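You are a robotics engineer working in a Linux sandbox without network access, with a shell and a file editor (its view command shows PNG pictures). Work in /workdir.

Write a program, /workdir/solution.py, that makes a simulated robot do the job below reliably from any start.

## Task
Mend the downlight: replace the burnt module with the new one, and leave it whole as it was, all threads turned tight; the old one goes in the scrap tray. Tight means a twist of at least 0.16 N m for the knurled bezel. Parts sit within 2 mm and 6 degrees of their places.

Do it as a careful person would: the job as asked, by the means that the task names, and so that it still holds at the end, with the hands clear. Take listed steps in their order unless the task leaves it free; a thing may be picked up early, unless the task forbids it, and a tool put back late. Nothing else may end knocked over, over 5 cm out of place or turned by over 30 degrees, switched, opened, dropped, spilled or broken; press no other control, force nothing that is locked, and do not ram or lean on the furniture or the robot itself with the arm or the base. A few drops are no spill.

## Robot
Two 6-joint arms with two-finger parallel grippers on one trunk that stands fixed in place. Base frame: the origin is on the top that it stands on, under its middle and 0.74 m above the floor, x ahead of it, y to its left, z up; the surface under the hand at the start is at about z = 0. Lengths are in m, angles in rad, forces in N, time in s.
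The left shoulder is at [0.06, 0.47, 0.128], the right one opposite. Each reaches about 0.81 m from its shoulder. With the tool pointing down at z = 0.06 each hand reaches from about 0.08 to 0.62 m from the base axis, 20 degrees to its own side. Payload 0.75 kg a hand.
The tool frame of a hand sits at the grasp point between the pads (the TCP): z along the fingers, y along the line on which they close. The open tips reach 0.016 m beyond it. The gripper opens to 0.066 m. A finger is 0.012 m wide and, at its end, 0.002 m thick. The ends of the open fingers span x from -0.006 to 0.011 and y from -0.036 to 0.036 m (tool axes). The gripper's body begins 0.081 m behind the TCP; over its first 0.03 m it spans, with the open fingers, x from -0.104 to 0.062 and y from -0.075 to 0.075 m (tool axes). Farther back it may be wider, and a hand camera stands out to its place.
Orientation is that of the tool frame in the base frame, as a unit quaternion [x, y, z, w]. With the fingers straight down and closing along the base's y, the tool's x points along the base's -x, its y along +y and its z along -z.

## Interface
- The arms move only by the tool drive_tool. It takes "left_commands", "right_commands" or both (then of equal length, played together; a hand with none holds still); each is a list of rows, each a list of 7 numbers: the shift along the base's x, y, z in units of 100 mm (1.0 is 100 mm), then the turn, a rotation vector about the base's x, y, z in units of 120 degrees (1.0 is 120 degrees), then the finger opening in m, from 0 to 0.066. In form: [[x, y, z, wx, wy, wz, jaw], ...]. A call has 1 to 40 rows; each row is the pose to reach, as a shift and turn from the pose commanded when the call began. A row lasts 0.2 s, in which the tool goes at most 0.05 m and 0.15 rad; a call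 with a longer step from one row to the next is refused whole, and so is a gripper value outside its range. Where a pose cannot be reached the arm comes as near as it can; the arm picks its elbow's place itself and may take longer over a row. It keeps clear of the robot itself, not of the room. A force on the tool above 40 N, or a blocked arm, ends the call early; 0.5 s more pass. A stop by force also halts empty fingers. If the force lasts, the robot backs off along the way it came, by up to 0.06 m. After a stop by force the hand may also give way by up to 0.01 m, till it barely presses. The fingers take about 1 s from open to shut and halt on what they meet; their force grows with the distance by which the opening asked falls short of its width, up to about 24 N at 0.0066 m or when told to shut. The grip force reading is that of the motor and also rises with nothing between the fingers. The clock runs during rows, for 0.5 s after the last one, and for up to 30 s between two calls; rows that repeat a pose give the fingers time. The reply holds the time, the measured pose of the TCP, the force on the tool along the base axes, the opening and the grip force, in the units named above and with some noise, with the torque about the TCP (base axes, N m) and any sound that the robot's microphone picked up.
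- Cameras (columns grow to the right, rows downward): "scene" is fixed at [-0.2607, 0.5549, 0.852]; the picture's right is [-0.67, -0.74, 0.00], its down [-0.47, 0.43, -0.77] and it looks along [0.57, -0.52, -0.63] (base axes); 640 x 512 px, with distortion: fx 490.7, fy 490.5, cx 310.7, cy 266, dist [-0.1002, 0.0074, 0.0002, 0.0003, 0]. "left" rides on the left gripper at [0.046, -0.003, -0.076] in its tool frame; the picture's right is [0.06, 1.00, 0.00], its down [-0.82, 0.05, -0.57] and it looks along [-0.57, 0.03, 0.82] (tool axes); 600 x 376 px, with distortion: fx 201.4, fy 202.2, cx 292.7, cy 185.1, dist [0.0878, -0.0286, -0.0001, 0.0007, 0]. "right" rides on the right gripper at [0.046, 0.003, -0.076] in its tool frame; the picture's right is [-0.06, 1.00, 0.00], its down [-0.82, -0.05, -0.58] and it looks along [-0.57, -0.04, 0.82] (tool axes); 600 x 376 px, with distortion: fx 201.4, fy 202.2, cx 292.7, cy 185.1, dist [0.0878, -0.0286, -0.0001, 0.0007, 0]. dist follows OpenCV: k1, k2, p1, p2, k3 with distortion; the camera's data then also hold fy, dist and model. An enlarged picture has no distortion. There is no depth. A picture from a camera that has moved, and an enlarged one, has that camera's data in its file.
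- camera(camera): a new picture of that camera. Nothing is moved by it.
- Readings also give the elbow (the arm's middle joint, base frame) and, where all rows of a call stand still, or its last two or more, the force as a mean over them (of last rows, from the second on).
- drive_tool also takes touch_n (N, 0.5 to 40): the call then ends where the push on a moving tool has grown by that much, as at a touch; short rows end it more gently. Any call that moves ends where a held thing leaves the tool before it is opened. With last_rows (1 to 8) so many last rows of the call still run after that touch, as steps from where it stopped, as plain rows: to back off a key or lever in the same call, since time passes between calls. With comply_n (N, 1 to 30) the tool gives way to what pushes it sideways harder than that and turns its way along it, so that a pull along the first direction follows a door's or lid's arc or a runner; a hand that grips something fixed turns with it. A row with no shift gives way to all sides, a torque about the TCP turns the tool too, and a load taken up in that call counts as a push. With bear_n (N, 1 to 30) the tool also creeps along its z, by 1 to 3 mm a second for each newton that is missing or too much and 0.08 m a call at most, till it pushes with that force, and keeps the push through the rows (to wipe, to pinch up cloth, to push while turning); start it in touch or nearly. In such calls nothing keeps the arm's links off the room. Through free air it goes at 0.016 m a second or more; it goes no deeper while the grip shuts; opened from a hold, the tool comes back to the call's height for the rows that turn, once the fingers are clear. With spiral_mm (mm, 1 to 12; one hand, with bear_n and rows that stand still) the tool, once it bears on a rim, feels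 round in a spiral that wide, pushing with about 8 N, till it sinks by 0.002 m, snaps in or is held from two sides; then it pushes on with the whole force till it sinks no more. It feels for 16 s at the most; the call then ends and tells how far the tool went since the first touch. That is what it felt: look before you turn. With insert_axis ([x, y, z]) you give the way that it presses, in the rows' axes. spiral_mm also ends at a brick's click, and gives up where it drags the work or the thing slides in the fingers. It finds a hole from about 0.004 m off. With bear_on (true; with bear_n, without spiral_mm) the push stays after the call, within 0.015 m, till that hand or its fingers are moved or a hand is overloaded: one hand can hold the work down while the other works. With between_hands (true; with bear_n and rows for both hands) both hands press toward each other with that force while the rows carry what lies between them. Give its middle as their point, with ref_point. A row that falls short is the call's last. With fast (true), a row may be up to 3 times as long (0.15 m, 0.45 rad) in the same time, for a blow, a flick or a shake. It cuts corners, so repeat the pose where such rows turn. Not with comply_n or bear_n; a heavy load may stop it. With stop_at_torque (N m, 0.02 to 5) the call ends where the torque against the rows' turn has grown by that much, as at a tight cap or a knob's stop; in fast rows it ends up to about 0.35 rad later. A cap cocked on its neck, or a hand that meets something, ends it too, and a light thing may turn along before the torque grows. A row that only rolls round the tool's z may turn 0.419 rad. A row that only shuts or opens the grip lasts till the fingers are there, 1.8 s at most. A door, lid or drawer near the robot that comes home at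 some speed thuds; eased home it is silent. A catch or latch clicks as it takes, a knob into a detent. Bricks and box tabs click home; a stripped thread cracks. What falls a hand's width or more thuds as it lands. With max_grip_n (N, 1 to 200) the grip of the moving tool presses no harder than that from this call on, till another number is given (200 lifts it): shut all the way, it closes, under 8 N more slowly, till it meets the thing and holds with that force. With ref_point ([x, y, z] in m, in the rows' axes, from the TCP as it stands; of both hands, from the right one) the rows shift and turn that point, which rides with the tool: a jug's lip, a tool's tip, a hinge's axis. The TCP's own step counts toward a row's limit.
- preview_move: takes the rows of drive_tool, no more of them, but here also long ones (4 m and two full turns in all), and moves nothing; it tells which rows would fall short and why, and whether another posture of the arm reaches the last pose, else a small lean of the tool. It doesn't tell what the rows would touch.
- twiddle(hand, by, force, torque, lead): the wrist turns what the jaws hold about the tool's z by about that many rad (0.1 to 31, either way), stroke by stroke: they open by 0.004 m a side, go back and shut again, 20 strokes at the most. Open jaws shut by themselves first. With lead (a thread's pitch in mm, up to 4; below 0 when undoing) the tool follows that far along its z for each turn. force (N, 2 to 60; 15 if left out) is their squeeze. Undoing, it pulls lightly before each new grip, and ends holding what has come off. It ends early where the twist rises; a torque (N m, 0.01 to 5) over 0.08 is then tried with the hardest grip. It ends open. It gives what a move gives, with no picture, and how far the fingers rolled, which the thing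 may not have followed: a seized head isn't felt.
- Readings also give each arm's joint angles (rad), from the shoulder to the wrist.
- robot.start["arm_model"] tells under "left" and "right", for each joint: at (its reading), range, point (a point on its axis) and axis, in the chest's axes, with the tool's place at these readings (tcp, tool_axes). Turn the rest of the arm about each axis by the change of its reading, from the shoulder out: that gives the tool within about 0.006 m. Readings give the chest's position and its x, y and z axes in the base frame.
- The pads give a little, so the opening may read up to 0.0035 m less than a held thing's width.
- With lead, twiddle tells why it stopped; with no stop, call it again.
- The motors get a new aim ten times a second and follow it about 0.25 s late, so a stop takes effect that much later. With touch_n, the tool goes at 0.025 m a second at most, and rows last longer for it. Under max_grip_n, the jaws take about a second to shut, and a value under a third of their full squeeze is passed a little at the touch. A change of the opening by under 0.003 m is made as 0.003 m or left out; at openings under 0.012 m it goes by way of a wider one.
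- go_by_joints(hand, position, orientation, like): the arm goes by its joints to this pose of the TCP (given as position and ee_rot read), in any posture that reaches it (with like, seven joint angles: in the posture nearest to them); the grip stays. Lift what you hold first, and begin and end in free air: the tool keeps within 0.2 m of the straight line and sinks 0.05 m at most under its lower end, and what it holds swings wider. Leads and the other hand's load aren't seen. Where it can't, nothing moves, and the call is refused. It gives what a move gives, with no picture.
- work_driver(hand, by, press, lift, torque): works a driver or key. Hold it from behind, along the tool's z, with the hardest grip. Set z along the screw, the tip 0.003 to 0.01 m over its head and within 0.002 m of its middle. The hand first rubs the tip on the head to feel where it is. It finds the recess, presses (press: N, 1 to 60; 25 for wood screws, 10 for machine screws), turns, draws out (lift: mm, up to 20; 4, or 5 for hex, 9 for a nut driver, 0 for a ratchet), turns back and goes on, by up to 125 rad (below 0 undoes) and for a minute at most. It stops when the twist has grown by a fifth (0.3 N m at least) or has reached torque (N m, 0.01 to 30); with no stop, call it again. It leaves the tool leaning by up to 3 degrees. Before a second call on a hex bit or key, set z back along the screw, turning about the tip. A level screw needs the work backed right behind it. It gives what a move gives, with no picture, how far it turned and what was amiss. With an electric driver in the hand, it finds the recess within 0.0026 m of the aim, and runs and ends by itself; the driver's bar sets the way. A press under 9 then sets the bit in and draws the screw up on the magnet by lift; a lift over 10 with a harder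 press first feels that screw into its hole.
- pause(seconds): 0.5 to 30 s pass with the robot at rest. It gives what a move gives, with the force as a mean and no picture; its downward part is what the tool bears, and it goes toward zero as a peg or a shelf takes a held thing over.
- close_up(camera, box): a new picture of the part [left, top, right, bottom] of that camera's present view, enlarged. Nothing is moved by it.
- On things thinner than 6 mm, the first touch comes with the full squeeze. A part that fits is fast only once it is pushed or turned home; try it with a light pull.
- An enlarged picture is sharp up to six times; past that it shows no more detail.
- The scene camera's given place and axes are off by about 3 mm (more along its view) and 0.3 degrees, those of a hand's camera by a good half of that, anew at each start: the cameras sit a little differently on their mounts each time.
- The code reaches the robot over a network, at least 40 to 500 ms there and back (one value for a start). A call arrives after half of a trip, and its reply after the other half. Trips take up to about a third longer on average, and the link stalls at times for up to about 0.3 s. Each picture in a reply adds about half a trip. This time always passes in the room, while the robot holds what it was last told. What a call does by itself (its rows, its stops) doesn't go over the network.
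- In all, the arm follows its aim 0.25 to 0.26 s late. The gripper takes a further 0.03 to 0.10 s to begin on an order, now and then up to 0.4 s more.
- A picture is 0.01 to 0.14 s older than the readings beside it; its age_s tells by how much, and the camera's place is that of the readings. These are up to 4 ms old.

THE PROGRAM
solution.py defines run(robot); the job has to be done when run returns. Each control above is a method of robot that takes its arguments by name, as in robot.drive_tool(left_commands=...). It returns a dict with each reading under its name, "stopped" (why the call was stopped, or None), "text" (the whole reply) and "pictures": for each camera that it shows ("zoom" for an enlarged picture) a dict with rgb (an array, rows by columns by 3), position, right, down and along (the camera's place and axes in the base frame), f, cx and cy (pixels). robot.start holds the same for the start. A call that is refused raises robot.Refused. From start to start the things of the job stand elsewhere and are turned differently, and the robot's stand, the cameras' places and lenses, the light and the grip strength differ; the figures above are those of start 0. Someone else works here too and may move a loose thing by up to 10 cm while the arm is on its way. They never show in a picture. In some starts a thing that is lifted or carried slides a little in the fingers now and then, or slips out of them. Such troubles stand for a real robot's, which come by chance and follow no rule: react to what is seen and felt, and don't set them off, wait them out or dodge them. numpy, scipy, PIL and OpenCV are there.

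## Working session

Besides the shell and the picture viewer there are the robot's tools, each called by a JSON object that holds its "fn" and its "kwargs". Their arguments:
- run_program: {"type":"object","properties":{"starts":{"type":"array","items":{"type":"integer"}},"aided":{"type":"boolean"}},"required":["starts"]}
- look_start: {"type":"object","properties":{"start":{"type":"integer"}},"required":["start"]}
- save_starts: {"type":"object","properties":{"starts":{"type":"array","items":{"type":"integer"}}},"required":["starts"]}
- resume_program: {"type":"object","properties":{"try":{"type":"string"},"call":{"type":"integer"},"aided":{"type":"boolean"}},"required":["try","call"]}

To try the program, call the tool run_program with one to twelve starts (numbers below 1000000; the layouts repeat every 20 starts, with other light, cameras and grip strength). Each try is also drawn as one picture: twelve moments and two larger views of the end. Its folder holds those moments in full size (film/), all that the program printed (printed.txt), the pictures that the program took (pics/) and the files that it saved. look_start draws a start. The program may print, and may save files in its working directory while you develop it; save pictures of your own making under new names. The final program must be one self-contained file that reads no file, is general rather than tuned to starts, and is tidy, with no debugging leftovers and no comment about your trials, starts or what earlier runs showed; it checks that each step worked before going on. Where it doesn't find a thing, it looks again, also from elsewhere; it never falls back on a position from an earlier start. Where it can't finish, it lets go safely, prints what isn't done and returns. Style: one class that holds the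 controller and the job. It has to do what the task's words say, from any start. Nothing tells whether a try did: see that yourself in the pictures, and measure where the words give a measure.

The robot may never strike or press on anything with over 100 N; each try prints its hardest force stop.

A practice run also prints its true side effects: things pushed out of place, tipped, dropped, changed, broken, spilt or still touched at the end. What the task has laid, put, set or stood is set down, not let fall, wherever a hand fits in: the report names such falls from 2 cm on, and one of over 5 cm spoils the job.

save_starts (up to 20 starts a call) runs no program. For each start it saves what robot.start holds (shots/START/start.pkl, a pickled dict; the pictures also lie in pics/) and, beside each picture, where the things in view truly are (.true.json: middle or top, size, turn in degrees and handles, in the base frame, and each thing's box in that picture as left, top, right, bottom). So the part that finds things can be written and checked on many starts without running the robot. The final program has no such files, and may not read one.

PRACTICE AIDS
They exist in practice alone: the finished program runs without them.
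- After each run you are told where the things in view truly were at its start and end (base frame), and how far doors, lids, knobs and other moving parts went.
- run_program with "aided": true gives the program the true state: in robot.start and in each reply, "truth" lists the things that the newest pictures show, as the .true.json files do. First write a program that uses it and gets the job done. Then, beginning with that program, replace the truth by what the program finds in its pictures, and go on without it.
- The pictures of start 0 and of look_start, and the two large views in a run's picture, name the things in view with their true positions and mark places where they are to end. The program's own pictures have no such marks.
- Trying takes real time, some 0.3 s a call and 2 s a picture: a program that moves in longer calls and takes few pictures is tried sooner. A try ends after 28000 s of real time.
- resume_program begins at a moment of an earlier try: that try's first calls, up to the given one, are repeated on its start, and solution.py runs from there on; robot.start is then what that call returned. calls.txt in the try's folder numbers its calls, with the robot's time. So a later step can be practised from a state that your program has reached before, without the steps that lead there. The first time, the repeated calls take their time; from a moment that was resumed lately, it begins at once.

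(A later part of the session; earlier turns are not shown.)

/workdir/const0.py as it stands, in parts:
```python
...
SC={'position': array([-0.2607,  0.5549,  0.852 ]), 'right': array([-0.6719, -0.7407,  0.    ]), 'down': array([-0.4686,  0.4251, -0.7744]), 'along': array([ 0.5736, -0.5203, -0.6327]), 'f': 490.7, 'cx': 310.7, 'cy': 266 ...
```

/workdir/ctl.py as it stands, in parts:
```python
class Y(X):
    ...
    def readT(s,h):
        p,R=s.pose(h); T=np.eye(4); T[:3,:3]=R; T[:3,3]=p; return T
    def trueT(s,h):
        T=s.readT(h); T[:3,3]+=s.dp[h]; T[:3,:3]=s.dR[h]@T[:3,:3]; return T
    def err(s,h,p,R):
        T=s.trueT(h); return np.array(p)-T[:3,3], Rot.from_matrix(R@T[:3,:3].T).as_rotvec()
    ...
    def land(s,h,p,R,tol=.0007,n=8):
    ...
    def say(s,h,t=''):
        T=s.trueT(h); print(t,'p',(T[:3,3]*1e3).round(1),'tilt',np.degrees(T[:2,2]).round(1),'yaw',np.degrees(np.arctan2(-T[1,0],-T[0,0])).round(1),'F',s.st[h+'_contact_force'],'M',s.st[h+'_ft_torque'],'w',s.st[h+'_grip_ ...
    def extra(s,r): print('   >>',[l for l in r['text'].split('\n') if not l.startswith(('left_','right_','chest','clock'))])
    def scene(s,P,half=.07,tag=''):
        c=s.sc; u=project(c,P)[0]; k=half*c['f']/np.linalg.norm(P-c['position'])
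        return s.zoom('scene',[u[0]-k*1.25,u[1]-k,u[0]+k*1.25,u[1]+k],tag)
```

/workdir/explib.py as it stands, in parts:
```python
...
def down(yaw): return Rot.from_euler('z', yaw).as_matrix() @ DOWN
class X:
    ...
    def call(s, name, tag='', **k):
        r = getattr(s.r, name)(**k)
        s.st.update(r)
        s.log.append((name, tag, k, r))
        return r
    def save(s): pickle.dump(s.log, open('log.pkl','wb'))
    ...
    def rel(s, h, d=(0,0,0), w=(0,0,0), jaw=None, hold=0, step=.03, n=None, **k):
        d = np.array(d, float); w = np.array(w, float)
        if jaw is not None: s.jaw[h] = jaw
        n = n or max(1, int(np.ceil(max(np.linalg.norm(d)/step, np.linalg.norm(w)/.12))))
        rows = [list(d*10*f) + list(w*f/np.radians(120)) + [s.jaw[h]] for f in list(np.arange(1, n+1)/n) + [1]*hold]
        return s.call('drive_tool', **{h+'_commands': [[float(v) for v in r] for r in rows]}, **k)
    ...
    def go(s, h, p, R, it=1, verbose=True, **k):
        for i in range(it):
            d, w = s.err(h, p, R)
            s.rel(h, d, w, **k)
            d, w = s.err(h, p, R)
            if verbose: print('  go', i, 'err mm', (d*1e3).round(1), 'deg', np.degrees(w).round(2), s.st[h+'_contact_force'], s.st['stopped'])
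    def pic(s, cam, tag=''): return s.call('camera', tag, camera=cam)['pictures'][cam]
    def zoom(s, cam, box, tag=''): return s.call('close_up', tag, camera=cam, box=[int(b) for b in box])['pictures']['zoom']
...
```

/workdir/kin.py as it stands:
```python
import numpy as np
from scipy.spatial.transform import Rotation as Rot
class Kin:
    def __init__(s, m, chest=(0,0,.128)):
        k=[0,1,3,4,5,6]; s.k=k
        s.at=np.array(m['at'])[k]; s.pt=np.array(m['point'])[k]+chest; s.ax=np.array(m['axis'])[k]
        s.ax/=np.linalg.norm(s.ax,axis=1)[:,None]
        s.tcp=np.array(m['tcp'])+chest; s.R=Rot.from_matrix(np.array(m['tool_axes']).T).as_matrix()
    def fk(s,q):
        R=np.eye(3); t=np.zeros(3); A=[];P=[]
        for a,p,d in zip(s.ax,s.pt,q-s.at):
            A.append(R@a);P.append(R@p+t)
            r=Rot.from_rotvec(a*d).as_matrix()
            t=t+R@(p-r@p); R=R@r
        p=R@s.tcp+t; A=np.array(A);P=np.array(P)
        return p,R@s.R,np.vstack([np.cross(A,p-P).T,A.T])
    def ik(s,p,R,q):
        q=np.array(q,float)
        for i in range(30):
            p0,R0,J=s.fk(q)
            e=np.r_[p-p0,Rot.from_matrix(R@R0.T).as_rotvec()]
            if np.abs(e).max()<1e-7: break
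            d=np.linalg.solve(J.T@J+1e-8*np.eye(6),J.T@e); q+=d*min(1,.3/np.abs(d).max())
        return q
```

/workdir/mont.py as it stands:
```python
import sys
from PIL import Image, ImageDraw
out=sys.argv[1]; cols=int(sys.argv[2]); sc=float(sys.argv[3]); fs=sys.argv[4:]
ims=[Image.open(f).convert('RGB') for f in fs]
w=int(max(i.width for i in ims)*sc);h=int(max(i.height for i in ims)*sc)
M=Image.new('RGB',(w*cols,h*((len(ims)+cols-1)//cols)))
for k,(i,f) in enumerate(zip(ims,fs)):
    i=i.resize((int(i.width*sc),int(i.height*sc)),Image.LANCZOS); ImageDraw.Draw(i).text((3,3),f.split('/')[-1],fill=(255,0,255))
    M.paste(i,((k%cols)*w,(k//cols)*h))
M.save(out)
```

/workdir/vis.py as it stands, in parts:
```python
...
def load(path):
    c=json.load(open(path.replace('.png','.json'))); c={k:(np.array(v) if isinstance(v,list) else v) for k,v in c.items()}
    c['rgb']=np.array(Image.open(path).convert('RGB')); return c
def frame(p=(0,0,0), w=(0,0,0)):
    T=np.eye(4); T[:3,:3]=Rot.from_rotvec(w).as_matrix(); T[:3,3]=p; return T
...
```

View /workdir/mine/m2.png

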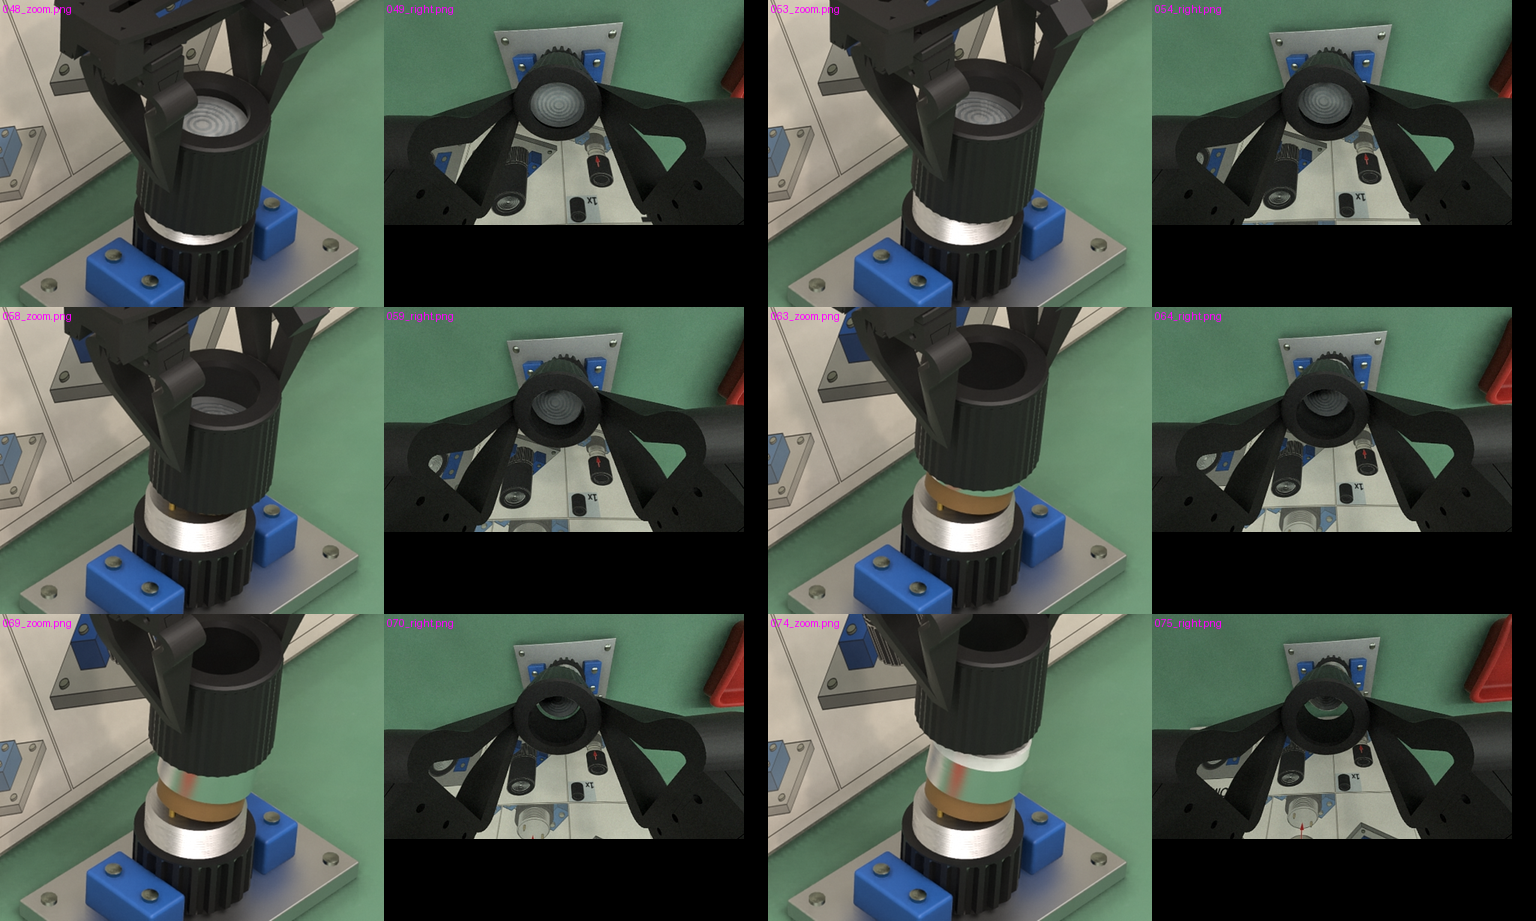

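```bash
cd /workdir; cat > e6.py <<'E'
def run(robot):
    x = Y(robot); h='right'; x.sc=SC
    Jp = np.array([0.367,-0.15,0]); J=frame(Jp)
    x.dp[h]=np.array([2.3,-3.4,-.3])/1e3; x.dR[h]=Rot.from_rotvec(np.radians([-2.88,.35,.42])).as_matrix()
    x.call('pause',seconds=.5); x.jaw[h]=0
    try:
        x.rel(h,[0,0,.025],step=.01); x.say(h); x.scene(Jp+[0,0,.09],.05); x.zoom(h,[200,60,400,250])
        B=np.array([.25,-.15,0])
        x.go(h, B+[0,0,.17], down(0))
        # show the underside to the scene camera
        a=np.array([-.5,.7,.1]); a/=np.linalg.norm(a); Rt=Rot.from_rotvec(np.cross([0,0,-1],a)/np.linalg.norm(np.cross([0,0,-1],a))*np.arccos(-a[2])).as_matrix()@down(0)
        x.go(h, B+[0,.05,.2], Rt); T=x.trueT(h); x.scene(T[:3,3]+T[:3,2]*.02,.05)
        x.go(h, B+[0,0,.12], down(0),it=2)
        x.go(h, B+[0,0,.06], down(0)); x.land(h, B+[0,0,.055], down(0),tol=.002)
        r=x.rel(h,[0,0,-.03],touch_n=4,step=.003); x.say(h,'touch'); x.extra(r)
        x.rel(h,jaw=.066); x.say(h,'open'); x.rel(h,[0,0,.06],step=.015); x.pic(h); x.zoom(h,[200,40,400,200]); x.scene(B+[0,0,.025],.045)
        x.rel(h,[0,0,.04]); 
        x.go(h, Jp+[0,0,.14], down(0),it=2); x.zoom(h,[170,0,430,163]); x.zoom(h,[240,70,360,170]); x.scene(Jp+[0,0,.07],.045)
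    finally: x.save()
E
cat explib.py kin.py vis.py const0.py ctl.py e6.py > solution.py
```

```text
(no output)
```

{"fn": "resume_program", "kwargs": {"try": "runs/008_start0", "call": 64, "aided": true}}

```text
start 0: the program ran to its end; ended at 256 s after 24 calls; force stops 0; side effects: none; picture: runs/009_start0/film.png
truly, at the start (base frame, m): new module middle [0.236, -0.304, 0.008], turned 68.0 degrees; frosted lens middle [0.367, -0.15, 0.091], turned -90.0 degrees; knurled bezel middle [0.367, -0.15, 0.074], turned -90.0 degrees; scrap tray top [0.357, 0.135, 0.004], turned -87.0 degrees; leaflet middle [0.551, -0.249, 0.133], turned -87.0 degrees; screw holder middle [0.267, 0.71, 0.008], turned -90.0 degrees; scrap tray middle [0.357, 0.135, 0.018], turned -87.0 degrees
truly, at the end (base frame, m): new module middle [0.236, -0.304, 0.008], turned 68.0 degrees; round reflector middle [0.365, -0.154, 0.083], turned -83.0 degrees; frosted lens middle [0.365, -0.157, 0.093], turned -86.0 degrees; knurled bezel middle [0.255, -0.153, 0.026], turned 51.0 degrees; burnt module middle [0.365, -0.152, 0.071], turned -84.0 degrees; scrap tray top [0.357, 0.135, 0.004], turned -87.0 degrees; leaflet middle [0.551, -0.249, 0.133], turned -87.0 degrees; scrap tray middle [0.357, 0.135, 0.018], turned -87.0 degrees; screw holder middle [0.267, 0.71, 0.008], turned -90.0 degrees
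 p [ 366.  -152.6  172.9] tilt [-1.5 -1.6] yaw 0.5 F [-1.0, 0.5, -2.8] M [0.01, -0.02, 0.06] w 0.0559 23.9 None
  go 0 err mm [-4.1 -0.1 -9.9] deg [-0.79  0.91  0.02] [2.7, 3.6, 0.6] None
  go 0 err mm [-1.5  0.3 -5.4] deg [ 2.66 -2.92  3.23] [0.8, -0.1, 0.5] None
  go 0 err mm [3.5 3.7 1.7] deg [ 1.39 -3.4  -2.86] [-0.4, -2.2, -1.2] None
  go 1 err mm [-3.7 -2.9  1.8] deg [ 0.36  0.1  -0.31] [1.9, 2.0, -0.2] None
  go 0 err mm [ 1.4  0.4 -5.9] deg [-0.79  0.79  0.02] [1.2, -0.2, 0.1] None
land 2 [-0.6  0.6  0.3] [ 0.1 -0.1  0. ]
touch p [ 252.9 -150.2   40.2] tilt [ 0.1 -0.1] yaw -0.3 F [-0.1, -1.8, -0.4] M [0.11, -0.04, 0.02] w 0.0559 23.2 stopped in row 8 (right hand): the force on the tool changed by as much as was asked; the commanded pose now lies on the row's line, as far along as the tool got
   >> ["right joints allow a turn about the tool's z of: [1.92, -4.014]", "stopped in row 8 (right hand): the force on the tool changed by as much as was asked; the commanded pose now lies on the row's line, as far along as the tool got"]
open p [ 252.3 -150.2   40.3] tilt [-0.1 -0. ] yaw -0.5 F [0.1, -1.0, 0.0] M [0.05, 0.02, -0.02] w 0.066 0.1 None
  go 0 err mm [ 0.9 -1.9 -8.2] deg [-0.44  0.46  0.26] [-3.0, -2.4, -0.8] None
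  go 1 err mm [-1.6 -3.7 -3.4] deg [-0.56  0.56 -0.32] [-0.5, -0.8, 0.5] None
```

```bash
cd /workdir; d=$(ls -d runs/* | tail -1); echo $d; ls $d/pics/*.png | tr '\n' ' '; tail -3 $d/calls.txt;  python mont.py mine/m2.png 3 .8 $(ls $d/pics/*.png | tail -9)
```

```text
runs/009_start0
runs/009_start0/pics/078_zoom.png runs/009_start0/pics/079_zoom.png runs/009_start0/pics/083_zoom.png runs/009_start0/pics/093_right.png runs/009_start0/pics/094_zoom.png runs/009_start0/pics/095_zoom.png runs/009_start0/pics/099_zoom.png runs/009_start0/pics/100_zoom.png runs/009_start0/pics/101_zoom.png 86 255.9 s close_up
87 256.1 s close_up
88 256.2 s close_up
```

View /workdir/mine/m2.png

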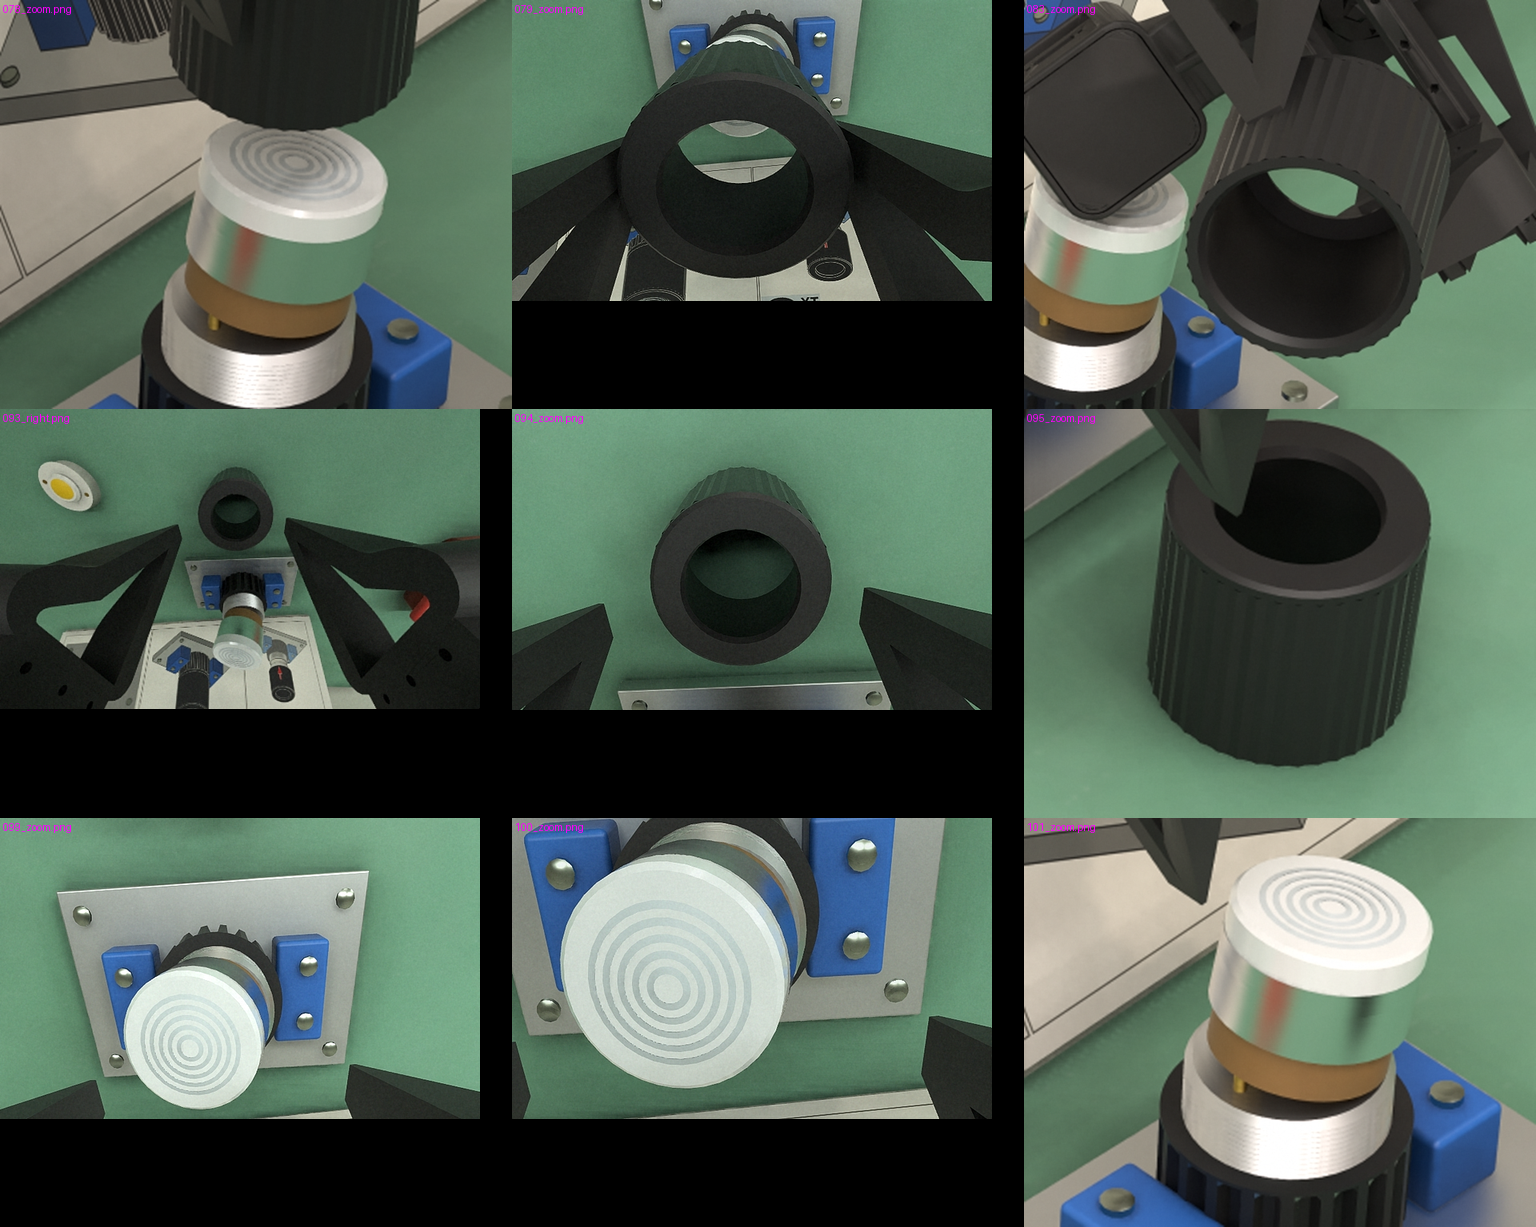

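```bash
cd /workdir; cat > ctl2.py <<'E'
class Z(Y):
    HOLD=np.array([.0025,.004,.002,.003,.003,.006])
    def __init__(s,robot):
        super().__init__(robot)
        if 'right_joint angles' not in s.st: s.call('pause',seconds=.5)
        s.aim={h:s.q(h) for h in s.K}
        s.fr={h:np.c_[np.zeros(6),[.006,.011,.008,.002,.002,.007]] for h in s.K}
        s.P={h:np.tile(np.diag([.01**2,.003**2]),(6,1,1)) for h in s.K}
    def q(s,h): return np.array(s.st[h+'_joint angles'])[s.K[h].k]
    def solve(s,h,p,R,q0=None):
        K=s.K[h]; q=s.q(h); p0,R0,_=K.fk(q); d,w=s.err(h,p,R)
        Rr=s.readT(h)[:3,:3]; Rg=s.dR[h].T@R
        return K.ik(p0+d,Rg@Rr.T@R0,q if q0 is None else q0)
    def play(s,h,Q,learn=True,**k):
        K=s.K[h]; q0=s.q(h); c=s.aim[h].copy(); p0,R0,_=K.fk(c); b,dl=s.fr[h].T
        at=q0.copy(); sg=np.zeros(6); rows=[]
        for i,q in enumerate(Q):
            mv=(np.abs(q-at)>s.HOLD)|((q-at)*sg>0)
            sg=np.where(mv,np.sign(q-at),sg); at=np.where(mv,q,at); c=np.where(mv,q+b+sg*dl,c)
            p,R,_=K.fk(c); rows.append([float(v) for v in np.r_[(p-p0)*10,Rot.from_matrix(R@R0.T).as_rotvec()/np.radians(120),s.jaw[h]]])
        r=s.call('drive_tool',**{h+'_commands':rows},**k); q=s.q(h); s.aim[h]=c
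        s.log[-1]=('drive_tool',(c,q,sg,at))+s.log[-1][2:]
        if r['stopped']: s.aim[h]=q+b+sg*dl; s.P[h][:,0,0]+=.01**2
        elif learn:
            s.P[h][:,0,0]+=.0007**2+(.02*np.linalg.norm(q-q0))**2; s.P[h][:,1,1]+=(.003*np.linalg.norm(q-q0))**2
            for j in np.nonzero(sg)[0]:
                H=np.array([1,sg[j]]); P=s.P[h][j]; g=P@H/(H@P@H+.002**2)
                s.fr[h][j]+=g*(c[j]-q[j]-H@s.fr[h][j]); s.P[h][j]=P-np.outer(g,H@P)
        return r
    def line(s,h,p,R,step=.03,**k):
        T=s.trueT(h); d,w=s.err(h,p,R); n=max(1,int(np.ceil(max(np.linalg.norm(d)/step,np.linalg.norm(w)/.1))))
        Q=[];q=None
        for f in np.arange(1,n+1)/n:
            q=s.solve(h,T[:3,3]+f*d,Rot.from_rotvec(w*f).as_matrix()@T[:3,:3],q); Q.append(q)
        return s.play(h,Q,**k)
    def land(s,h,p,R,tol=.0005,n=10):
        A=np.array([.008,-.008,-.012,.010,.014,.012])
        for i in range(n):
            d,w=s.err(h,p,R)
            if i and np.linalg.norm(d[:2])<tol and abs(d[2])<.002 and np.linalg.norm(w)<.012: break
            q=s.solve(h,p,R); s.play(h,[q+A,q+A,q])
        d,w=s.err(h,p,R); print('land',i,(d*1e3).round(1),np.degrees(w).round(1))
E
cat > e7.py <<'E'
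def run(robot):
    x = Z(robot)
    x.rel('left',[0,.0,0]);
    try:
      for h,P,yaw in (('right',np.array([.25,-.1,0]),0),('right',np.array([.367,0,0]),0),('right',np.array([.2,-.2,0]),.6)):
        R=down(yaw)
        x.line(h,P+[0,0,.14],R); x.land(h,P+[0,0,.14],R); x.land(h,P+[0,0,.14],R)
        for st,rs in ((.005,.03),(.010,.03),(.010,.0035),(.025,.006)):
            for zs in (np.arange(.14-st,.0899,-st),np.arange(.09+st,.1401,st)):
                o=[]
                for z in zs:
                    r=x.line(h,P+[0,0,z],R,step=rs); d,w=x.err(h,P+[0,0,z],R); o.append('%4.1f %4.1f %4.1f (%.1f)'%(*(d*1e3),np.degrees(np.linalg.norm(w[:2]))))
                    if r['stopped']: print(r['stopped'])
                print(st,rs,' |'.join(o))
            x.land(h,P+[0,0,.14],R)
        print((x.fr[h].T*1e3).round(1), x.q(h))
    finally: x.save()
E
cat explib.py kin.py vis.py const0.py ctl.py ctl2.py e7.py > solution.py
```

```text
(no output)
```

{"fn": "run_program", "kwargs": {"starts": [0], "aided": true}}

```text
start 0: the program ran to its end; ended at 263 s after 237 calls; force stops 0; side effects: none; picture: runs/010_start0/film.png
truly, at the start (base frame, m): new module middle [0.236, -0.304, 0.008], turned 68.0 degrees; frosted lens middle [0.367, -0.15, 0.091], turned -90.0 degrees; knurled bezel middle [0.367, -0.15, 0.074], turned -90.0 degrees; scrap tray top [0.357, 0.135, 0.004], turned -87.0 degrees; leaflet middle [0.551, -0.249, 0.133], turned -87.0 degrees; screw holder middle [0.267, 0.71, 0.008], turned -90.0 degrees; scrap tray middle [0.357, 0.135, 0.018], turned -87.0 degrees
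truly, at the end (base frame, m): new module middle [0.236, -0.304, 0.008], turned 68.0 degrees; frosted lens middle [0.367, -0.15, 0.091], turned -90.0 degrees; knurled bezel middle [0.367, -0.15, 0.074], turned -90.0 degrees; scrap tray top [0.357, 0.135, 0.004], turned -87.0 degrees; leaflet middle [0.551, -0.249, 0.133], turned -87.0 degrees; scrap tray middle [0.357, 0.135, 0.018], turned -87.0 degrees; screw holder middle [0.267, 0.71, 0.008], turned -90.0 degrees
 0.4  2.5  0.0 (0.2) |-1.1  1.4  2.1 (0.4) |-1.8  0.6 -2.2 (0.1) |-0.4  0.7  1.1 (0.3) | 0.2  0.1 -3.7 (0.3) | 0.7 -0.2  0.6 (0.2) | 0.7  0.2  1.3 (0.3) | 0.9  0.3  0.7 (0.3) |-0.1 -1.3  5.8 (0.1)
land 9 [-0.4 -0.1 -7.2] [-0.6  0.3  0. ]
0.01 0.03 -1.6  0.4 -4.3 (0.3) |-1.8 -0.3 -2.9 (0.3) |-1.4  0.4 -1.7 (0.3) |-1.4  0.0 -2.6 (0.3) |-1.8 -0.1 -0.1 (0.2)
0.01 0.03 -2.0  0.1 -9.9 (0.6) |-1.0  1.3  7.0 (0.8) |-1.1  1.5  4.5 (0.9) |-0.7  1.7  9.1 (0.7) | 1.9  0.0  2.6 (0.1)
land 9 [-0.6  0.7 13.1] [ 1.  -0.7  0. ]
0.01 0.0035 -2.6  0.0 -8.4 (0.5) |-0.2 -2.4 -11.4 (1.2) |-1.5 -0.4 -4.7 (0.5) |-2.0 -0.5 -3.8 (0.3) |-1.5 -0.4  0.8 (0.1)
0.01 0.0035 -0.2 -0.1 -3.2 (0.3) | 0.7  1.0  8.7 (1.1) | 1.1  1.1 -0.9 (0.3) | 1.0  0.3  4.5 (0.2) | 1.3  0.4  3.4 (0.2)
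land 9 [-1.7 -0.8 -3.2] [-0.3  0.3  0.2]
0.025 0.006 -2.9 -0.9 -7.5 (0.6) |-0.1 -1.5 -4.5 (0.5)
0.025 0.006  0.3 -0.5  7.9 (0.5) | 0.1  2.5  2.6 (0.5)
land 7 [0.2 0.1 1.5] [ 0.1  0.2 -0.2]
[[  -1.4   35.6 -124.8    1.    64.4    1.2]
 [   5.8   18.7   -0.9    2.6   -3.     8.3]] [ 0.993  0.871  0.489 -0.003  1.782  0.99 ]
land 9 [ 0.1  0.4 -0.8] [ 0.2 -0.2  0.1]
land 7 [0.3 0.2 0.7] [ 0.1 -0.3 -0.2]
0.005 0.03 -0.5 -0.1 -1.4 (0.3) |-0.7  0.9  1.1 (0.2) |-0.6  0.0  0.4 (0.0) |-0.7  0.1 -0.2 (0.1) |-1.0  0.1 -0.6 (0.2) |-0.8  0.6  0.2 (0.1) |-0.7  0.3 -0.1 (0.1) |-1.1 -0.4 -0.3 (0.2) | 0.4  0.7 -1.2 (0.1) | 1.1 -0.1  0.4 (0.3)
0.005 0.03  2.0  2.5  3.1 (0.3) | 0.8  0.6  0.8 (0.2) |-0.1 -0.7 -0.8 (0.3) |-0.6 -0.1 -0.1 (0.4) | 0.0  0.9  0.8 (0.2) |-0.8 -0.3 -0.9 (0.3) |-0.7 -0.1 -1.9 (0.2) |-0.6  0.5  0.3 (0.2) |-0.2 -0.9  0.0 (0.2) | 0.1 -0.3 -0.2 (0.2)
land 1 [-0.3  0.1  0. ] [-0.1 -0.  -0.2]
0.01 0.03 -0.6  0.6  0.5 (0.1) |-0.3  0.6  0.5 (0.1) |-0.2  0.5  0.1 (0.2) |-0.3  0.1  0.5 (0.1) |-0.4 -0.2  0.3 (0.1)
0.01 0.03  0.5  1.2  0.7 (0.1) | 0.2  0.9  0.2 (0.0) | 0.1 -0.3 -0.9 (0.0) |-0.1  0.2  0.8 (0.1) |-0.3 -1.0 -0.0 (0.1)
land 2 [ 0.   0.  -0.3] [-0.3  0.2 -0.1]
0.01 0.0035 -1.1 -0.2  0.1 (0.3) | 0.2 -0.1 -0.4 (0.4) | 0.1 -0.4  1.2 (0.4) |-0.6  0.3  0.0 (0.3) |-0.6  1.9  0.3 (0.4)
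0.01 0.0035  0.1  0.1 -0.9 (0.3) |-0.3 -0.3 -1.7 (0.4) |-0.2 -0.4  0.1 (0.1) |-0.1 -0.1 -0.5 (0.1) |-0.2 -0.4 -0.1 (0.2)
land 9 [ 0.8 -0.9  0.1] [ 0.3 -0.2  0.3]
0.025 0.006 -0.1  0.0  0.1 (0.3) |-0.8  0.8  0.0 (0.1)
0.025 0.006 -0.8  0.0 -0.2 (0.3) | 1.0 -0.3  0.3 (0.3)
land 2 [-0.3 -0.1  0. ] [-0.2  0.3  0.2]
[[  3.   12.2 -15.3  -4.8  -1.6   4.3]
 [  6.3   9.2   8.5   3.    1.8   7.9]] [ 1.093 -0.136  2.023 -0.002  1.25   0.496]
```

```bash
cd /workdir; d=$(ls -d runs/* | tail -1); echo $d; head -30 $d/printed.txt
```

```text
runs/010_start0
land 5 [ 0.1  0.4 -0.9] [ 0.2 -0.2 -0.1]
land 9 [-0.6 -0.3 -0.9] [-0.1 -0.1  0. ]
0.005 0.03 -1.3 -0.5 -1.0 (0.0) |-1.0 -0.1 -2.8 (0.1) | 0.2  0.6  1.1 (0.1) | 0.3 -0.2  0.4 (0.1) | 0.4 -0.4 -1.9 (0.0) | 0.6  0.2  1.3 (0.0) | 0.4 -0.4  1.3 (0.0) | 0.9  0.0 -1.8 (0.0) | 0.9  0.3  0.7 (0.0) | 0.7 -0.1  0.1 (0.0)
0.005 0.03  0.8  0.9  1.5 (0.2) | 0.2 -0.6  1.1 (0.3) |-1.0  0.5 -0.3 (0.2) | 0.6 -1.0 -0.5 (0.1) | 1.5 -1.0 -0.8 (0.1) | 1.3 -0.6  0.6 (0.2) |-1.3  0.6 -1.2 (0.3) |-0.4 -0.6  0.7 (0.2) | 0.1  0.4  0.5 (0.1) | 0.4  0.1  2.3 (0.0)
land 6 [0.1 0.2 1. ] [-0.2 -0.1  0. ]
0.01 0.03 -1.0  0.2 -0.2 (0.3) |-0.2  0.2  0.3 (0.1) |-0.1  0.8  0.6 (0.1) |-0.7 -0.1  0.9 (0.1) |-1.1 -0.5  0.0 (0.1)
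0.01 0.03  0.9 -0.9 -0.6 (0.1) | 2.1 -1.0 -0.5 (0.3) | 0.0 -0.4 -0.2 (0.1) |-0.8 -0.1 -0.0 (0.1) |-0.6  0.9 -0.1 (0.1)
land 3 [-0.1  0.2 -0.7] [ 0.1 -0.1 -0.3]
0.01 0.0035 -0.4  0.4  1.0 (0.2) |-0.7  1.1  0.0 (0.3) |-0.8  0.2 -0.4 (0.1) | 0.6 -0.6 -0.2 (0.2) | 0.9 -0.1  0.0 (0.2)
0.01 0.0035 -1.0  0.4 -0.9 (0.2) |-1.4  0.1  0.1 (0.3) |-0.6  0.7 -0.6 (0.0) |-1.4 -0.6 -0.3 (0.0) |-1.4  0.1 -0.0 (0.0)
land 2 [-0.2  0.3  0.2] [ 0.  -0.1 -0.1]
0.025 0.006 -1.0 -1.0  0.0 (0.1) |-0.4  0.9  1.0 (0.1)
0.025 0.006  0.0  0.5 -0.0 (0.1) | 1.5 -0.9 -1.0 (0.2)
land 1 [ 0.4 -0.2 -0.1] [ 0.1 -0.1 -0.3]
[[ -3.4   1.8 -16.5   2.2   2.9  -0.4]
 [  6.3  12.5   7.8   2.1   1.9   7.8]] [1.096 0.222 1.576 0.002 1.347 1.091]
land 2 [-0.1 -0.1  0. ] [-0.3  0.3  0.3]
land 3 [-0.2 -0.1  1.2] [ 0.  -0.1 -0.2]
0.005 0.03 -0.6  0.3 -3.7 (0.4) |-1.4 -0.3 -1.0 (0.4) |-1.3 -0.2 -2.2 (0.2) | 0.1 -0.9 -0.4 (0.1) | 1.1 -0.7 -0.8 (0.3) | 0.7  0.2 -4.9 (0.2) |-1.0 -0.3 -2.4 (0.2) |-0.8 -0.5 -1.4 (0.0) |-0.5  0.3  0.7 (0.3) |-1.0  0.0 -1.0 (0.2)
0.005 0.03  1.1  2.7  4.6 (0.5) | 0.4  2.5  0.0 (0.2) |-1.1  1.4  2.1 (0.4) |-1.8  0.6 -2.2 (0.1) |-0.4  0.7  1.1 (0.3) | 0.2  0.1 -3.7 (0.3) | 0.7 -0.2  0.6 (0.2) | 0.7  0.2  1.3 (0.3) | 0.9  0.3  0.7 (0.3) |-0.1 -1.3  5.8 (0.1)
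land 9 [-0.4 -0.1 -7.2] [-0.6  0.3  0. ]
0.01 0.03 -1.6  0.4 -4.3 (0.3) |-1.8 -0.3 -2.9 (0.3) |-1.4  0.4 -1.7 (0.3) |-1.4  0.0 -2.6 (0.3) |-1.8 -0.1 -0.1 (0.2)
0.01 0.03 -2.0  0.1 -9.9 (0.6) |-1.0  1.3  7.0 (0.8) |-1.1  1.5  4.5 (0.9) |-0.7  1.7  9.1 (0.7) | 1.9  0.0  2.6 (0.1)
land 9 [-0.6  0.7 13.1] [ 1.  -0.7  0. ]
0.01 0.0035 -2.6  0.0 -8.4 (0.5) |-0.2 -2.4 -11.4 (1.2) |-1.5 -0.4 -4.7 (0.5) |-2.0 -0.5 -3.8 (0.3) |-1.5 -0.4  0.8 (0.1)
0.01 0.0035 -0.2 -0.1 -3.2 (0.3) | 0.7  1.0  8.7 (1.1) | 1.1  1.1 -0.9 (0.3) | 1.0  0.3  4.5 (0.2) | 1.3  0.4  3.4 (0.2)
land 9 [-1.7 -0.8 -3.2] [-0.3  0.3  0.2]
0.025 0.006 -2.9 -0.9 -7.5 (0.6) |-0.1 -1.5 -4.5 (0.5)
0.025 0.006  0.3 -0.5  7.9 (0.5) | 0.1  2.5  2.6 (0.5)
land 7 [0.2 0.1 1.5] [ 0.1  0.2 -0.2]
```

```bash
cd /workdir; cat > an3.py <<'E'
import pickle,sys,numpy as np
np.set_printoptions(precision=1,suppress=True,linewidth=200)
log=pickle.load(open(sys.argv[1]+'/log.pkl','rb'))
a,b=int(sys.argv[2]),int(sys.argv[3]); qp=0
for i,(n,tag,k,r) in enumerate(log):
    if isinstance(tag,tuple):
        c,q,sg,at=tag
        if a<=i<b: print(i,len(list(k.values())[0]),'q3 %.2f'%q[2],'dq',((q-qp)*1e3).round().astype(int),'sg',sg.astype(int),'lag',((c-q)*1e3).round().astype(int),'err',((at-q)*1e3).round().astype(int),[l for l in r['text'].split('\n') if not l.startswith(('left_','right_','chest','clock','right joints'))])
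        qp=q
E
python an3.py runs/010_start0 82 125
```

```text
82 1 q3 0.59 dq [  3 -11  40  -5 -30   7] sg [ 1 -1  1  0 -1  0] lag [  4  -4 -49   7  28   4] err [ 0 -4 13  5 -7 -7] []
83 1 q3 0.64 dq [  2 -14  42   0 -30  -7] sg [ 0 -1  1  0 -1 -1] lag [  2   3 -63   7  37  -6] err [-2  5 -7  0  5  0] []
84 1 q3 0.64 dq [-2 -1  9  2 -5 -1] sg [-1  0  1  0 -1  0] lag [ -9   4 -53   5  25  -5] err [-1  1  7 -2 -9  1] []
85 1 q3 0.67 dq [ -2   1  21   0 -24  -2] sg [ 0  0  1  0 -1  0] lag [ -7   3 -49   5  26  -3] err [ 2 -1  8  0 -4  2] []
86 1 q3 0.68 dq [  0   0  17   0 -16   0] sg [ 0 -1  1  0 -1  0] lag [ -7  -4 -38   5  19  -3] err [  0  -5  16   0 -10   0] []
87 1 q3 0.70 dq [  0   2  23   0 -19   0] sg [ 0 -1  1  0 -1  0] lag [ -7 -11 -36   5  17  -3] err [  0 -10  12   0  -9   0] []
88 1 q3 0.72 dq [  0   0  11   0 -13   0] sg [ 0 -1  1  0 -1  0] lag [ -7 -12 -28   5  11  -3] err [  0  -7  16   0 -11   0] []
89 1 q3 0.74 dq [  0 -14  29   2 -10   0] sg [ 0 -1  0  0  1  0] lag [ -7  -1 -57   3  37  -3] err [  0   7 -29  -2  15   0] []
90 1 q3 0.72 dq [  0  -3 -28  -2  26   0] sg [ 0  1 -1  0  1  0] lag [ -7  33 -79   5  40  -3] err [  0  12 -21   2   6   0] []
91 1 q3 0.68 dq [ -1  17 -42   0  26  -2] sg [ 0  1 -1  0  1  0] lag [ -6  24 -73   5  35  -1] err [ 1 -4  1  0 -2  2] []
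92 1 q3 0.64 dq [  0   4 -34   0  27   0] sg [ 0  0 -1  0  1  0] lag [ -6  20 -61   5  26  -1] err [  0  -4  12   0 -10   0] []
93 1 q3 0.63 dq [  0   1 -11   2  14   0] sg [ 1  0 -1  0  1  0] lag [  6  19 -66   3  28  -1] err [ 3 -1  2 -2 -4  0] []
94 1 q3 0.60 dq [  3  -3 -28  -2  22   0] sg [ 0  0 -1  0  1  0] lag [  3  22 -64   5  27  -1] err [-3  3  3  2 -3  0] []
95 1 q3 0.59 dq [  0   5 -12   0   7   0] sg [ 0  1 -1  0  1  0] lag [  3  33 -82   5  43  -1] err [  0   8 -16   0  14   0] []
96 1 q3 0.55 dq [  0  14 -40   0  33   0] sg [ 0  1 -1  0  1  0] lag [  3  31 -78   5  35  -1] err [ 0  1 -6  0  2  0] []
97 1 q3 0.52 dq [  0   7 -33   0  27   0] sg [ 0  1 -1  0  1  0] lag [  3  31 -77   5  31  -1] err [ 0  1 -3  0 -3  0] []
98 1 q3 0.50 dq [  0   9 -14   2   1   0] sg [ 0  1 -1  0  1  0] lag [   3   33 -102    3   57   -1] err [  0   2 -27  -2  24   0] []
99 3 q3 0.49 dq [ -3   7 -11   0  16   5] sg [-1  1  1 -1 -1 -1] lag [ -5  29 -73   1  37  -6] err [  2  -3 -17  -1  10   0] []
100 3 q3 0.48 dq [ 1 -2 -7 -2  0 -7] sg [-1  1  1 -1 -1 -1] lag [ -5  35 -85   3  48   0] err [  1   4 -20   1  14   5] []
101 3 q3 0.47 dq [  2  -5 -17   2  12   6] sg [-1  1  1 -1 -1 -1] lag [ -7  36 -71   1  38  -3] err [-2  4  3 -1 -2  0] []
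102 3 q3 0.50 dq [ -2   0  35   1 -12   5] sg [-1  1  1 -1 -1 -1] lag [ -6  34 -94   0  44  -6] err [  0   0 -21  -1   5  -3] []
103 3 q3 0.51 dq [-1  3  8  0 -7 -7] sg [-1  1  1 -1 -1 -1] lag [  -4   35 -117    0   58    0] err [  2   2 -36  -1  18   4] []
104 3 q3 0.47 dq [  1  -3 -38  -1  12   2] sg [-1  1  1 -1 -1 -1] lag [ -5  37 -92   0  49  -1] err [ 1  2  2 -1  2  1] []
105 3 q3 0.47 dq [ 0  3 -5  0  5  7] sg [-1  1  1 -1 -1 -1] lag [ -5  38 -90   1  49  -7] err [ 0  3  3  1  1 -5] []
106 3 q3 0.47 dq [ 0 -3 -2 -4  2 -9] sg [-1  1  1 -1 -1 -1] lag [ -4  42 -88   3  48  -1] err [0 6 3 2 0 3] []
107 3 q3 0.48 dq [ 2 10 10  0 -9  3] sg [-1  1  1 -1 -1 -1] lag [ -5  31 -89   3  51  -2] err [-1 -7  1  2  3  1] []
108 3 q3 0.46 dq [ -2 -12 -17   4  14  -1] sg [-1  1  1 -1 -1 -1] lag [ -5  44 -81   0  43  -1] err [ 0  8  9 -2 -5  2] []
109 1 q3 0.52 dq [ -1  -5  58  -4 -40   0] sg [ 0 -1  1  0 -1  0] lag [ -4  -3 -56   4  26  -1] err [  1 -11  31   4 -22   0] []
110 1 q3 0.58 dq [  0 -16  66   0 -54   0] sg [ 0 -1  1  0 -1  0] lag [ -4  -2 -55   4  30  -1] err [ 0 -2 17  0 -7  0] []
111 1 q3 0.65 dq [  0 -16  68   0 -52   0] sg [ 0 -1  1  0 -1  0] lag [ -4   0 -59   4  32  -1] err [ 0  1  3  0 -1  0] []
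112 1 q3 0.69 dq [  0  -3  37   2 -33   0] sg [ 0  0  1  0 -1  0] lag [ -4   3 -57   2  31  -1] err [ 0  3  3 -2 -1  0] []
113 1 q3 0.72 dq [  0   2  36   0 -37   0] sg [ 0  0  1  0 -1  0] lag [ -4   1 -52   2  32  -1] err [ 0 -2  7  0  0  0] []
114 1 q3 0.67 dq [  0  -6 -56  -2  52   0] sg [ 0  0 -1  0  1  0] lag [ -4   7 -46   4  21  -1] err [  0   6  26   2 -18   0] []
115 1 q3 0.66 dq [  0  18 -10   0  18   0] sg [ 0  1 -1  0  1  0] lag [ -4  25 -62   4  29  -1] err [ 0 -9 -7  0  1  0] []
116 1 q3 0.59 dq [  0  12 -63   0  52   0] sg [ 0  0 -1  0  1  0] lag [ -4  13 -45   4  16  -1] err [  0 -12  13   0 -12   0] []
117 1 q3 0.58 dq [  0  -2 -17   2  14   0] sg [ 0  0 -1  0  1  0] lag [ -4  15 -79   2  39  -1] err [  0   2 -27  -2  18   0] []
118 1 q3 0.52 dq [  5   2 -58   0  46   0] sg [ 1  1 -1  0  1  0] lag [   5   47 -111    2   56   -1] err [ -2  20 -48   0  27   0] []
119 3 q3 0.48 dq [ -4  24 -37   0  24   5] sg [-1  1  1 -1 -1 -1] lag [ -6  37 -84   3  43  -6] err [ 1 -5 -9  2  4 -4] []
120 3 q3 0.48 dq [ 2 -5 -7  0 -4 -4] sg [-1  1  1 -1 -1 -1] lag [ -8  41 -85   2  51  -5] err [-1  2 -5 -1  9  0] []
121 3 q3 0.50 dq [ 2  2 21  2 -8  4] sg [-1  1  1 -1 -1 -1] lag [ -10   39 -108    1   59  -10] err [ -3   0 -25  -1  14  -5] []
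122 3 q3 0.48 dq [ -2 -14 -14   1  10  -9] sg [-1  1  1 -1 -1 -1] lag [ -9  50 -97   0  53  -3] err [-1 11 -6 -2  3  4] []
123 3 q3 0.47 dq [ -5  40 -10   0   2   0] sg [-1  1  1 -1 -1 -1] lag [ -5  14 -91  -1  52  -2] err [  3 -29   2  -2   1   4] []
124 3 q3 0.50 dq [  3 -51  23  -3  -7   9] sg [-1  1  1 -1 -1 -1] lag [  -7   51 -106    1   55   -8] err [  0  19 -13   1   3  -4] []
```

```bash
cd /workdir; python - <<'E'
s=open('ctl2.py').read()
s=s.replace("""s.P[h][j]=P-np.outer(g,H@P)
""","""s.P[h][j]=P-np.outer(g,H@P)
            s.aim[h]=s.aim[h]-s.fr[h][:,0]; s.fr[h][:,0]=0
""")
open('ctl2.py','w').write(s)
E
cat > e7.py <<'E'
def run(robot):
    x = Z(robot)
    try:
      for h,P,yaw in (('right',np.array([.367,0,0]),0),('left',np.array([.367,0,0]),0)):
        R=down(yaw)
        x.line(h,P+[0,0,.14],R); x.land(h,P+[0,0,.14],R); x.land(h,P+[0,0,.14],R)
        for st,rs in ((.005,.03),(.010,.03),(.010,.0035)):
            for zs in (np.arange(.14-st,.0899,-st),np.arange(.09+st,.1401,st)):
                o=[]
                for z in zs:
                    r=x.line(h,P+[0,0,z],R,step=rs); d,w=x.err(h,P+[0,0,z],R); o.append('%4.1f %4.1f %4.1f'%(*(d*1e3),))
                    if r['stopped']: print(r['stopped'])
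                print(st,rs,' |'.join(o))
            x.land(h,P+[0,0,.14],R)
        print((x.fr[h].T*1e3).round(1), x.q(h))
        x.line(h,np.array([.25,-.3,.2]),R) if h=='right' else 0
    finally: x.save()
E
cat explib.py kin.py vis.py const0.py ctl.py ctl2.py e7.py > solution.py
```

```text
(no output)
```

{"fn": "run_program", "kwargs": {"starts": [2], "aided": true}}

```text
start 2: the program ran to its end; ended at 193 s after 175 calls; force stops 0; side effects: none; picture: runs/011_start2/film.png
truly, at the start (base frame, m): new module middle [0.09, -0.259, 0.008], turned 104.0 degrees; frosted lens middle [0.267, -0.1, 0.091], turned -90.0 degrees; knurled bezel middle [0.267, -0.1, 0.074], turned -90.0 degrees; scrap tray top [0.257, 0.185, 0.004], turned -87.0 degrees; leaflet middle [0.481, -0.191, 0.133], turned -99.0 degrees; scrap tray middle [0.257, 0.185, 0.018], turned -87.0 degrees
truly, at the end (base frame, m): new module middle [0.09, -0.259, 0.008], turned 104.0 degrees; frosted lens middle [0.267, -0.1, 0.091], turned -90.0 degrees; knurled bezel middle [0.267, -0.1, 0.074], turned -90.0 degrees; scrap tray top [0.257, 0.185, 0.004], turned -87.0 degrees; leaflet middle [0.481, -0.191, 0.133], turned -99.0 degrees; scrap tray middle [0.257, 0.185, 0.018], turned -87.0 degrees
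land 9 [-0.3  0.5  6.7] [ 0.2 -0.6  0.1]
land 9 [ 0.6  0.9 -2.5] [ 0.1  0.2 -0.2]
0.005 0.03 -0.8  0.2 -0.2 |-1.2  0.3 -3.1 | 0.1 -0.1 -4.0 |-1.1  2.2 -1.7 |-0.4  1.7  7.9 |-0.9  0.1  2.0 |-0.9  0.4 -0.2 | 0.0  0.5  3.5 | 0.0 -0.5 -6.7 | 1.2 -0.1 -3.2
0.005 0.03  2.0 -0.7  0.7 | 1.0 -1.3  3.8 | 0.8 -0.8 -0.5 | 0.9 -0.3  1.4 | 0.6 -0.3  0.9 | 0.4 -0.5 -0.5 | 0.2 -0.8 -1.7 | 0.0 -0.5 -2.3 |-0.8 -0.8 -1.6 |-0.5 -0.6 -0.3
land 9 [ 0.5  0.1 -0.2] [0.3 0.1 0.1]
0.01 0.03  1.2 -1.8 -3.4 | 1.5  0.2 -1.7 | 0.6  2.1  0.4 | 1.1  1.2  1.1 | 0.3  0.2 -0.6
0.01 0.03 -0.3 -1.5 -2.7 |-0.1 -0.7 -0.1 | 0.0 -0.1 -0.2 |-2.1  1.3  0.2 |-0.4 -0.4 -0.7
land 9 [ 0.2 -0.2 -0.6] [0. 0. 0.]
0.01 0.0035 -1.9 -0.3 -4.0 |-0.2  1.2 -2.3 | 2.7  0.7  3.0 | 2.9  1.5  3.4 | 1.0 -0.7  1.4
0.01 0.0035 -0.3 -1.2 -5.9 |-0.2 -1.1 -4.4 |-0.2 -1.0  0.6 | 0.7 -0.8  0.8 | 1.3 -1.4  0.1
land 9 [ 0.7 -0.9 -4.5] [-0.5  0.2 -0.3]
[[ 0.   0.   0.   0.   0.   0. ]
 [ 3.8 16.2  7.4  2.3  2.   8. ]] [0.993 0.866 0.478 0.002 1.787 0.988]
land 9 [-2.9 -1.4 -0.8] [ 0.  -0.2  0. ]
land 9 [ 0.1 -0.5  4.4] [-0.5 -0.5 -0.1]
0.005 0.03 -0.9  0.0 -2.1 |-1.2 -1.1 -6.9 |-0.7 -0.8 -5.7 |-1.2 -0.1  0.0 |-0.5 -1.4  0.7 | 0.3 -2.2  2.6 | 0.8 -3.2 -2.0 |-0.4 -1.1 -1.8 |-0.3 -0.7 -1.0 |-0.3 -0.3 -1.7
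0.005 0.03  0.0  0.4  1.3 |-0.5 -0.6  4.7 |-1.5 -0.4  0.6 | 0.3 -0.2  2.4 |-1.6  0.0 -3.8 |-1.9 -0.9  1.2 |-1.5  1.0 -4.0 |-1.1  0.2 -6.1 |-0.5 -0.6  3.7 |-0.9 -0.5 -1.7
land 2 [-0.2 -0.4 -1.7] [ 0.1 -0.5  0.1]
0.01 0.03 -0.9  0.2 -3.9 | 1.2  0.5 -0.8 | 0.0 -0.4  0.2 | 0.3 -1.1  1.2 | 0.0 -2.0  2.2
0.01 0.03 -1.6  0.5  5.5 |-1.1 -0.8 -3.3 |-1.6 -1.2  1.3 |-2.1 -0.2  1.0 | 1.1  1.2 -0.4
land 9 [ 0.4  0.7 -2. ] [ 0.1 -0.2  0. ]
0.01 0.0035 -2.2  0.5 -11.9 |-1.1 -0.8 -4.9 | 0.8 -0.5  2.3 |-1.1  0.4 -1.8 |-0.4 -0.5 -1.9
0.01 0.0035  0.1 -2.2  5.3 |-1.0 -0.9  1.8 |-1.6  0.0  0.4 |-1.5 -0.3  2.0 |-1.2 -0.2 -0.6
land 9 [-1.   0.7 -1.8] [0.3 0.  0. ]
[[ 0.   0.   0.   0.   0.   0. ]
 [ 6.4 15.8 11.3  3.6  2.4  6.2]] [0.99  0.88  0.463 0.003 1.794 0.99 ]
```

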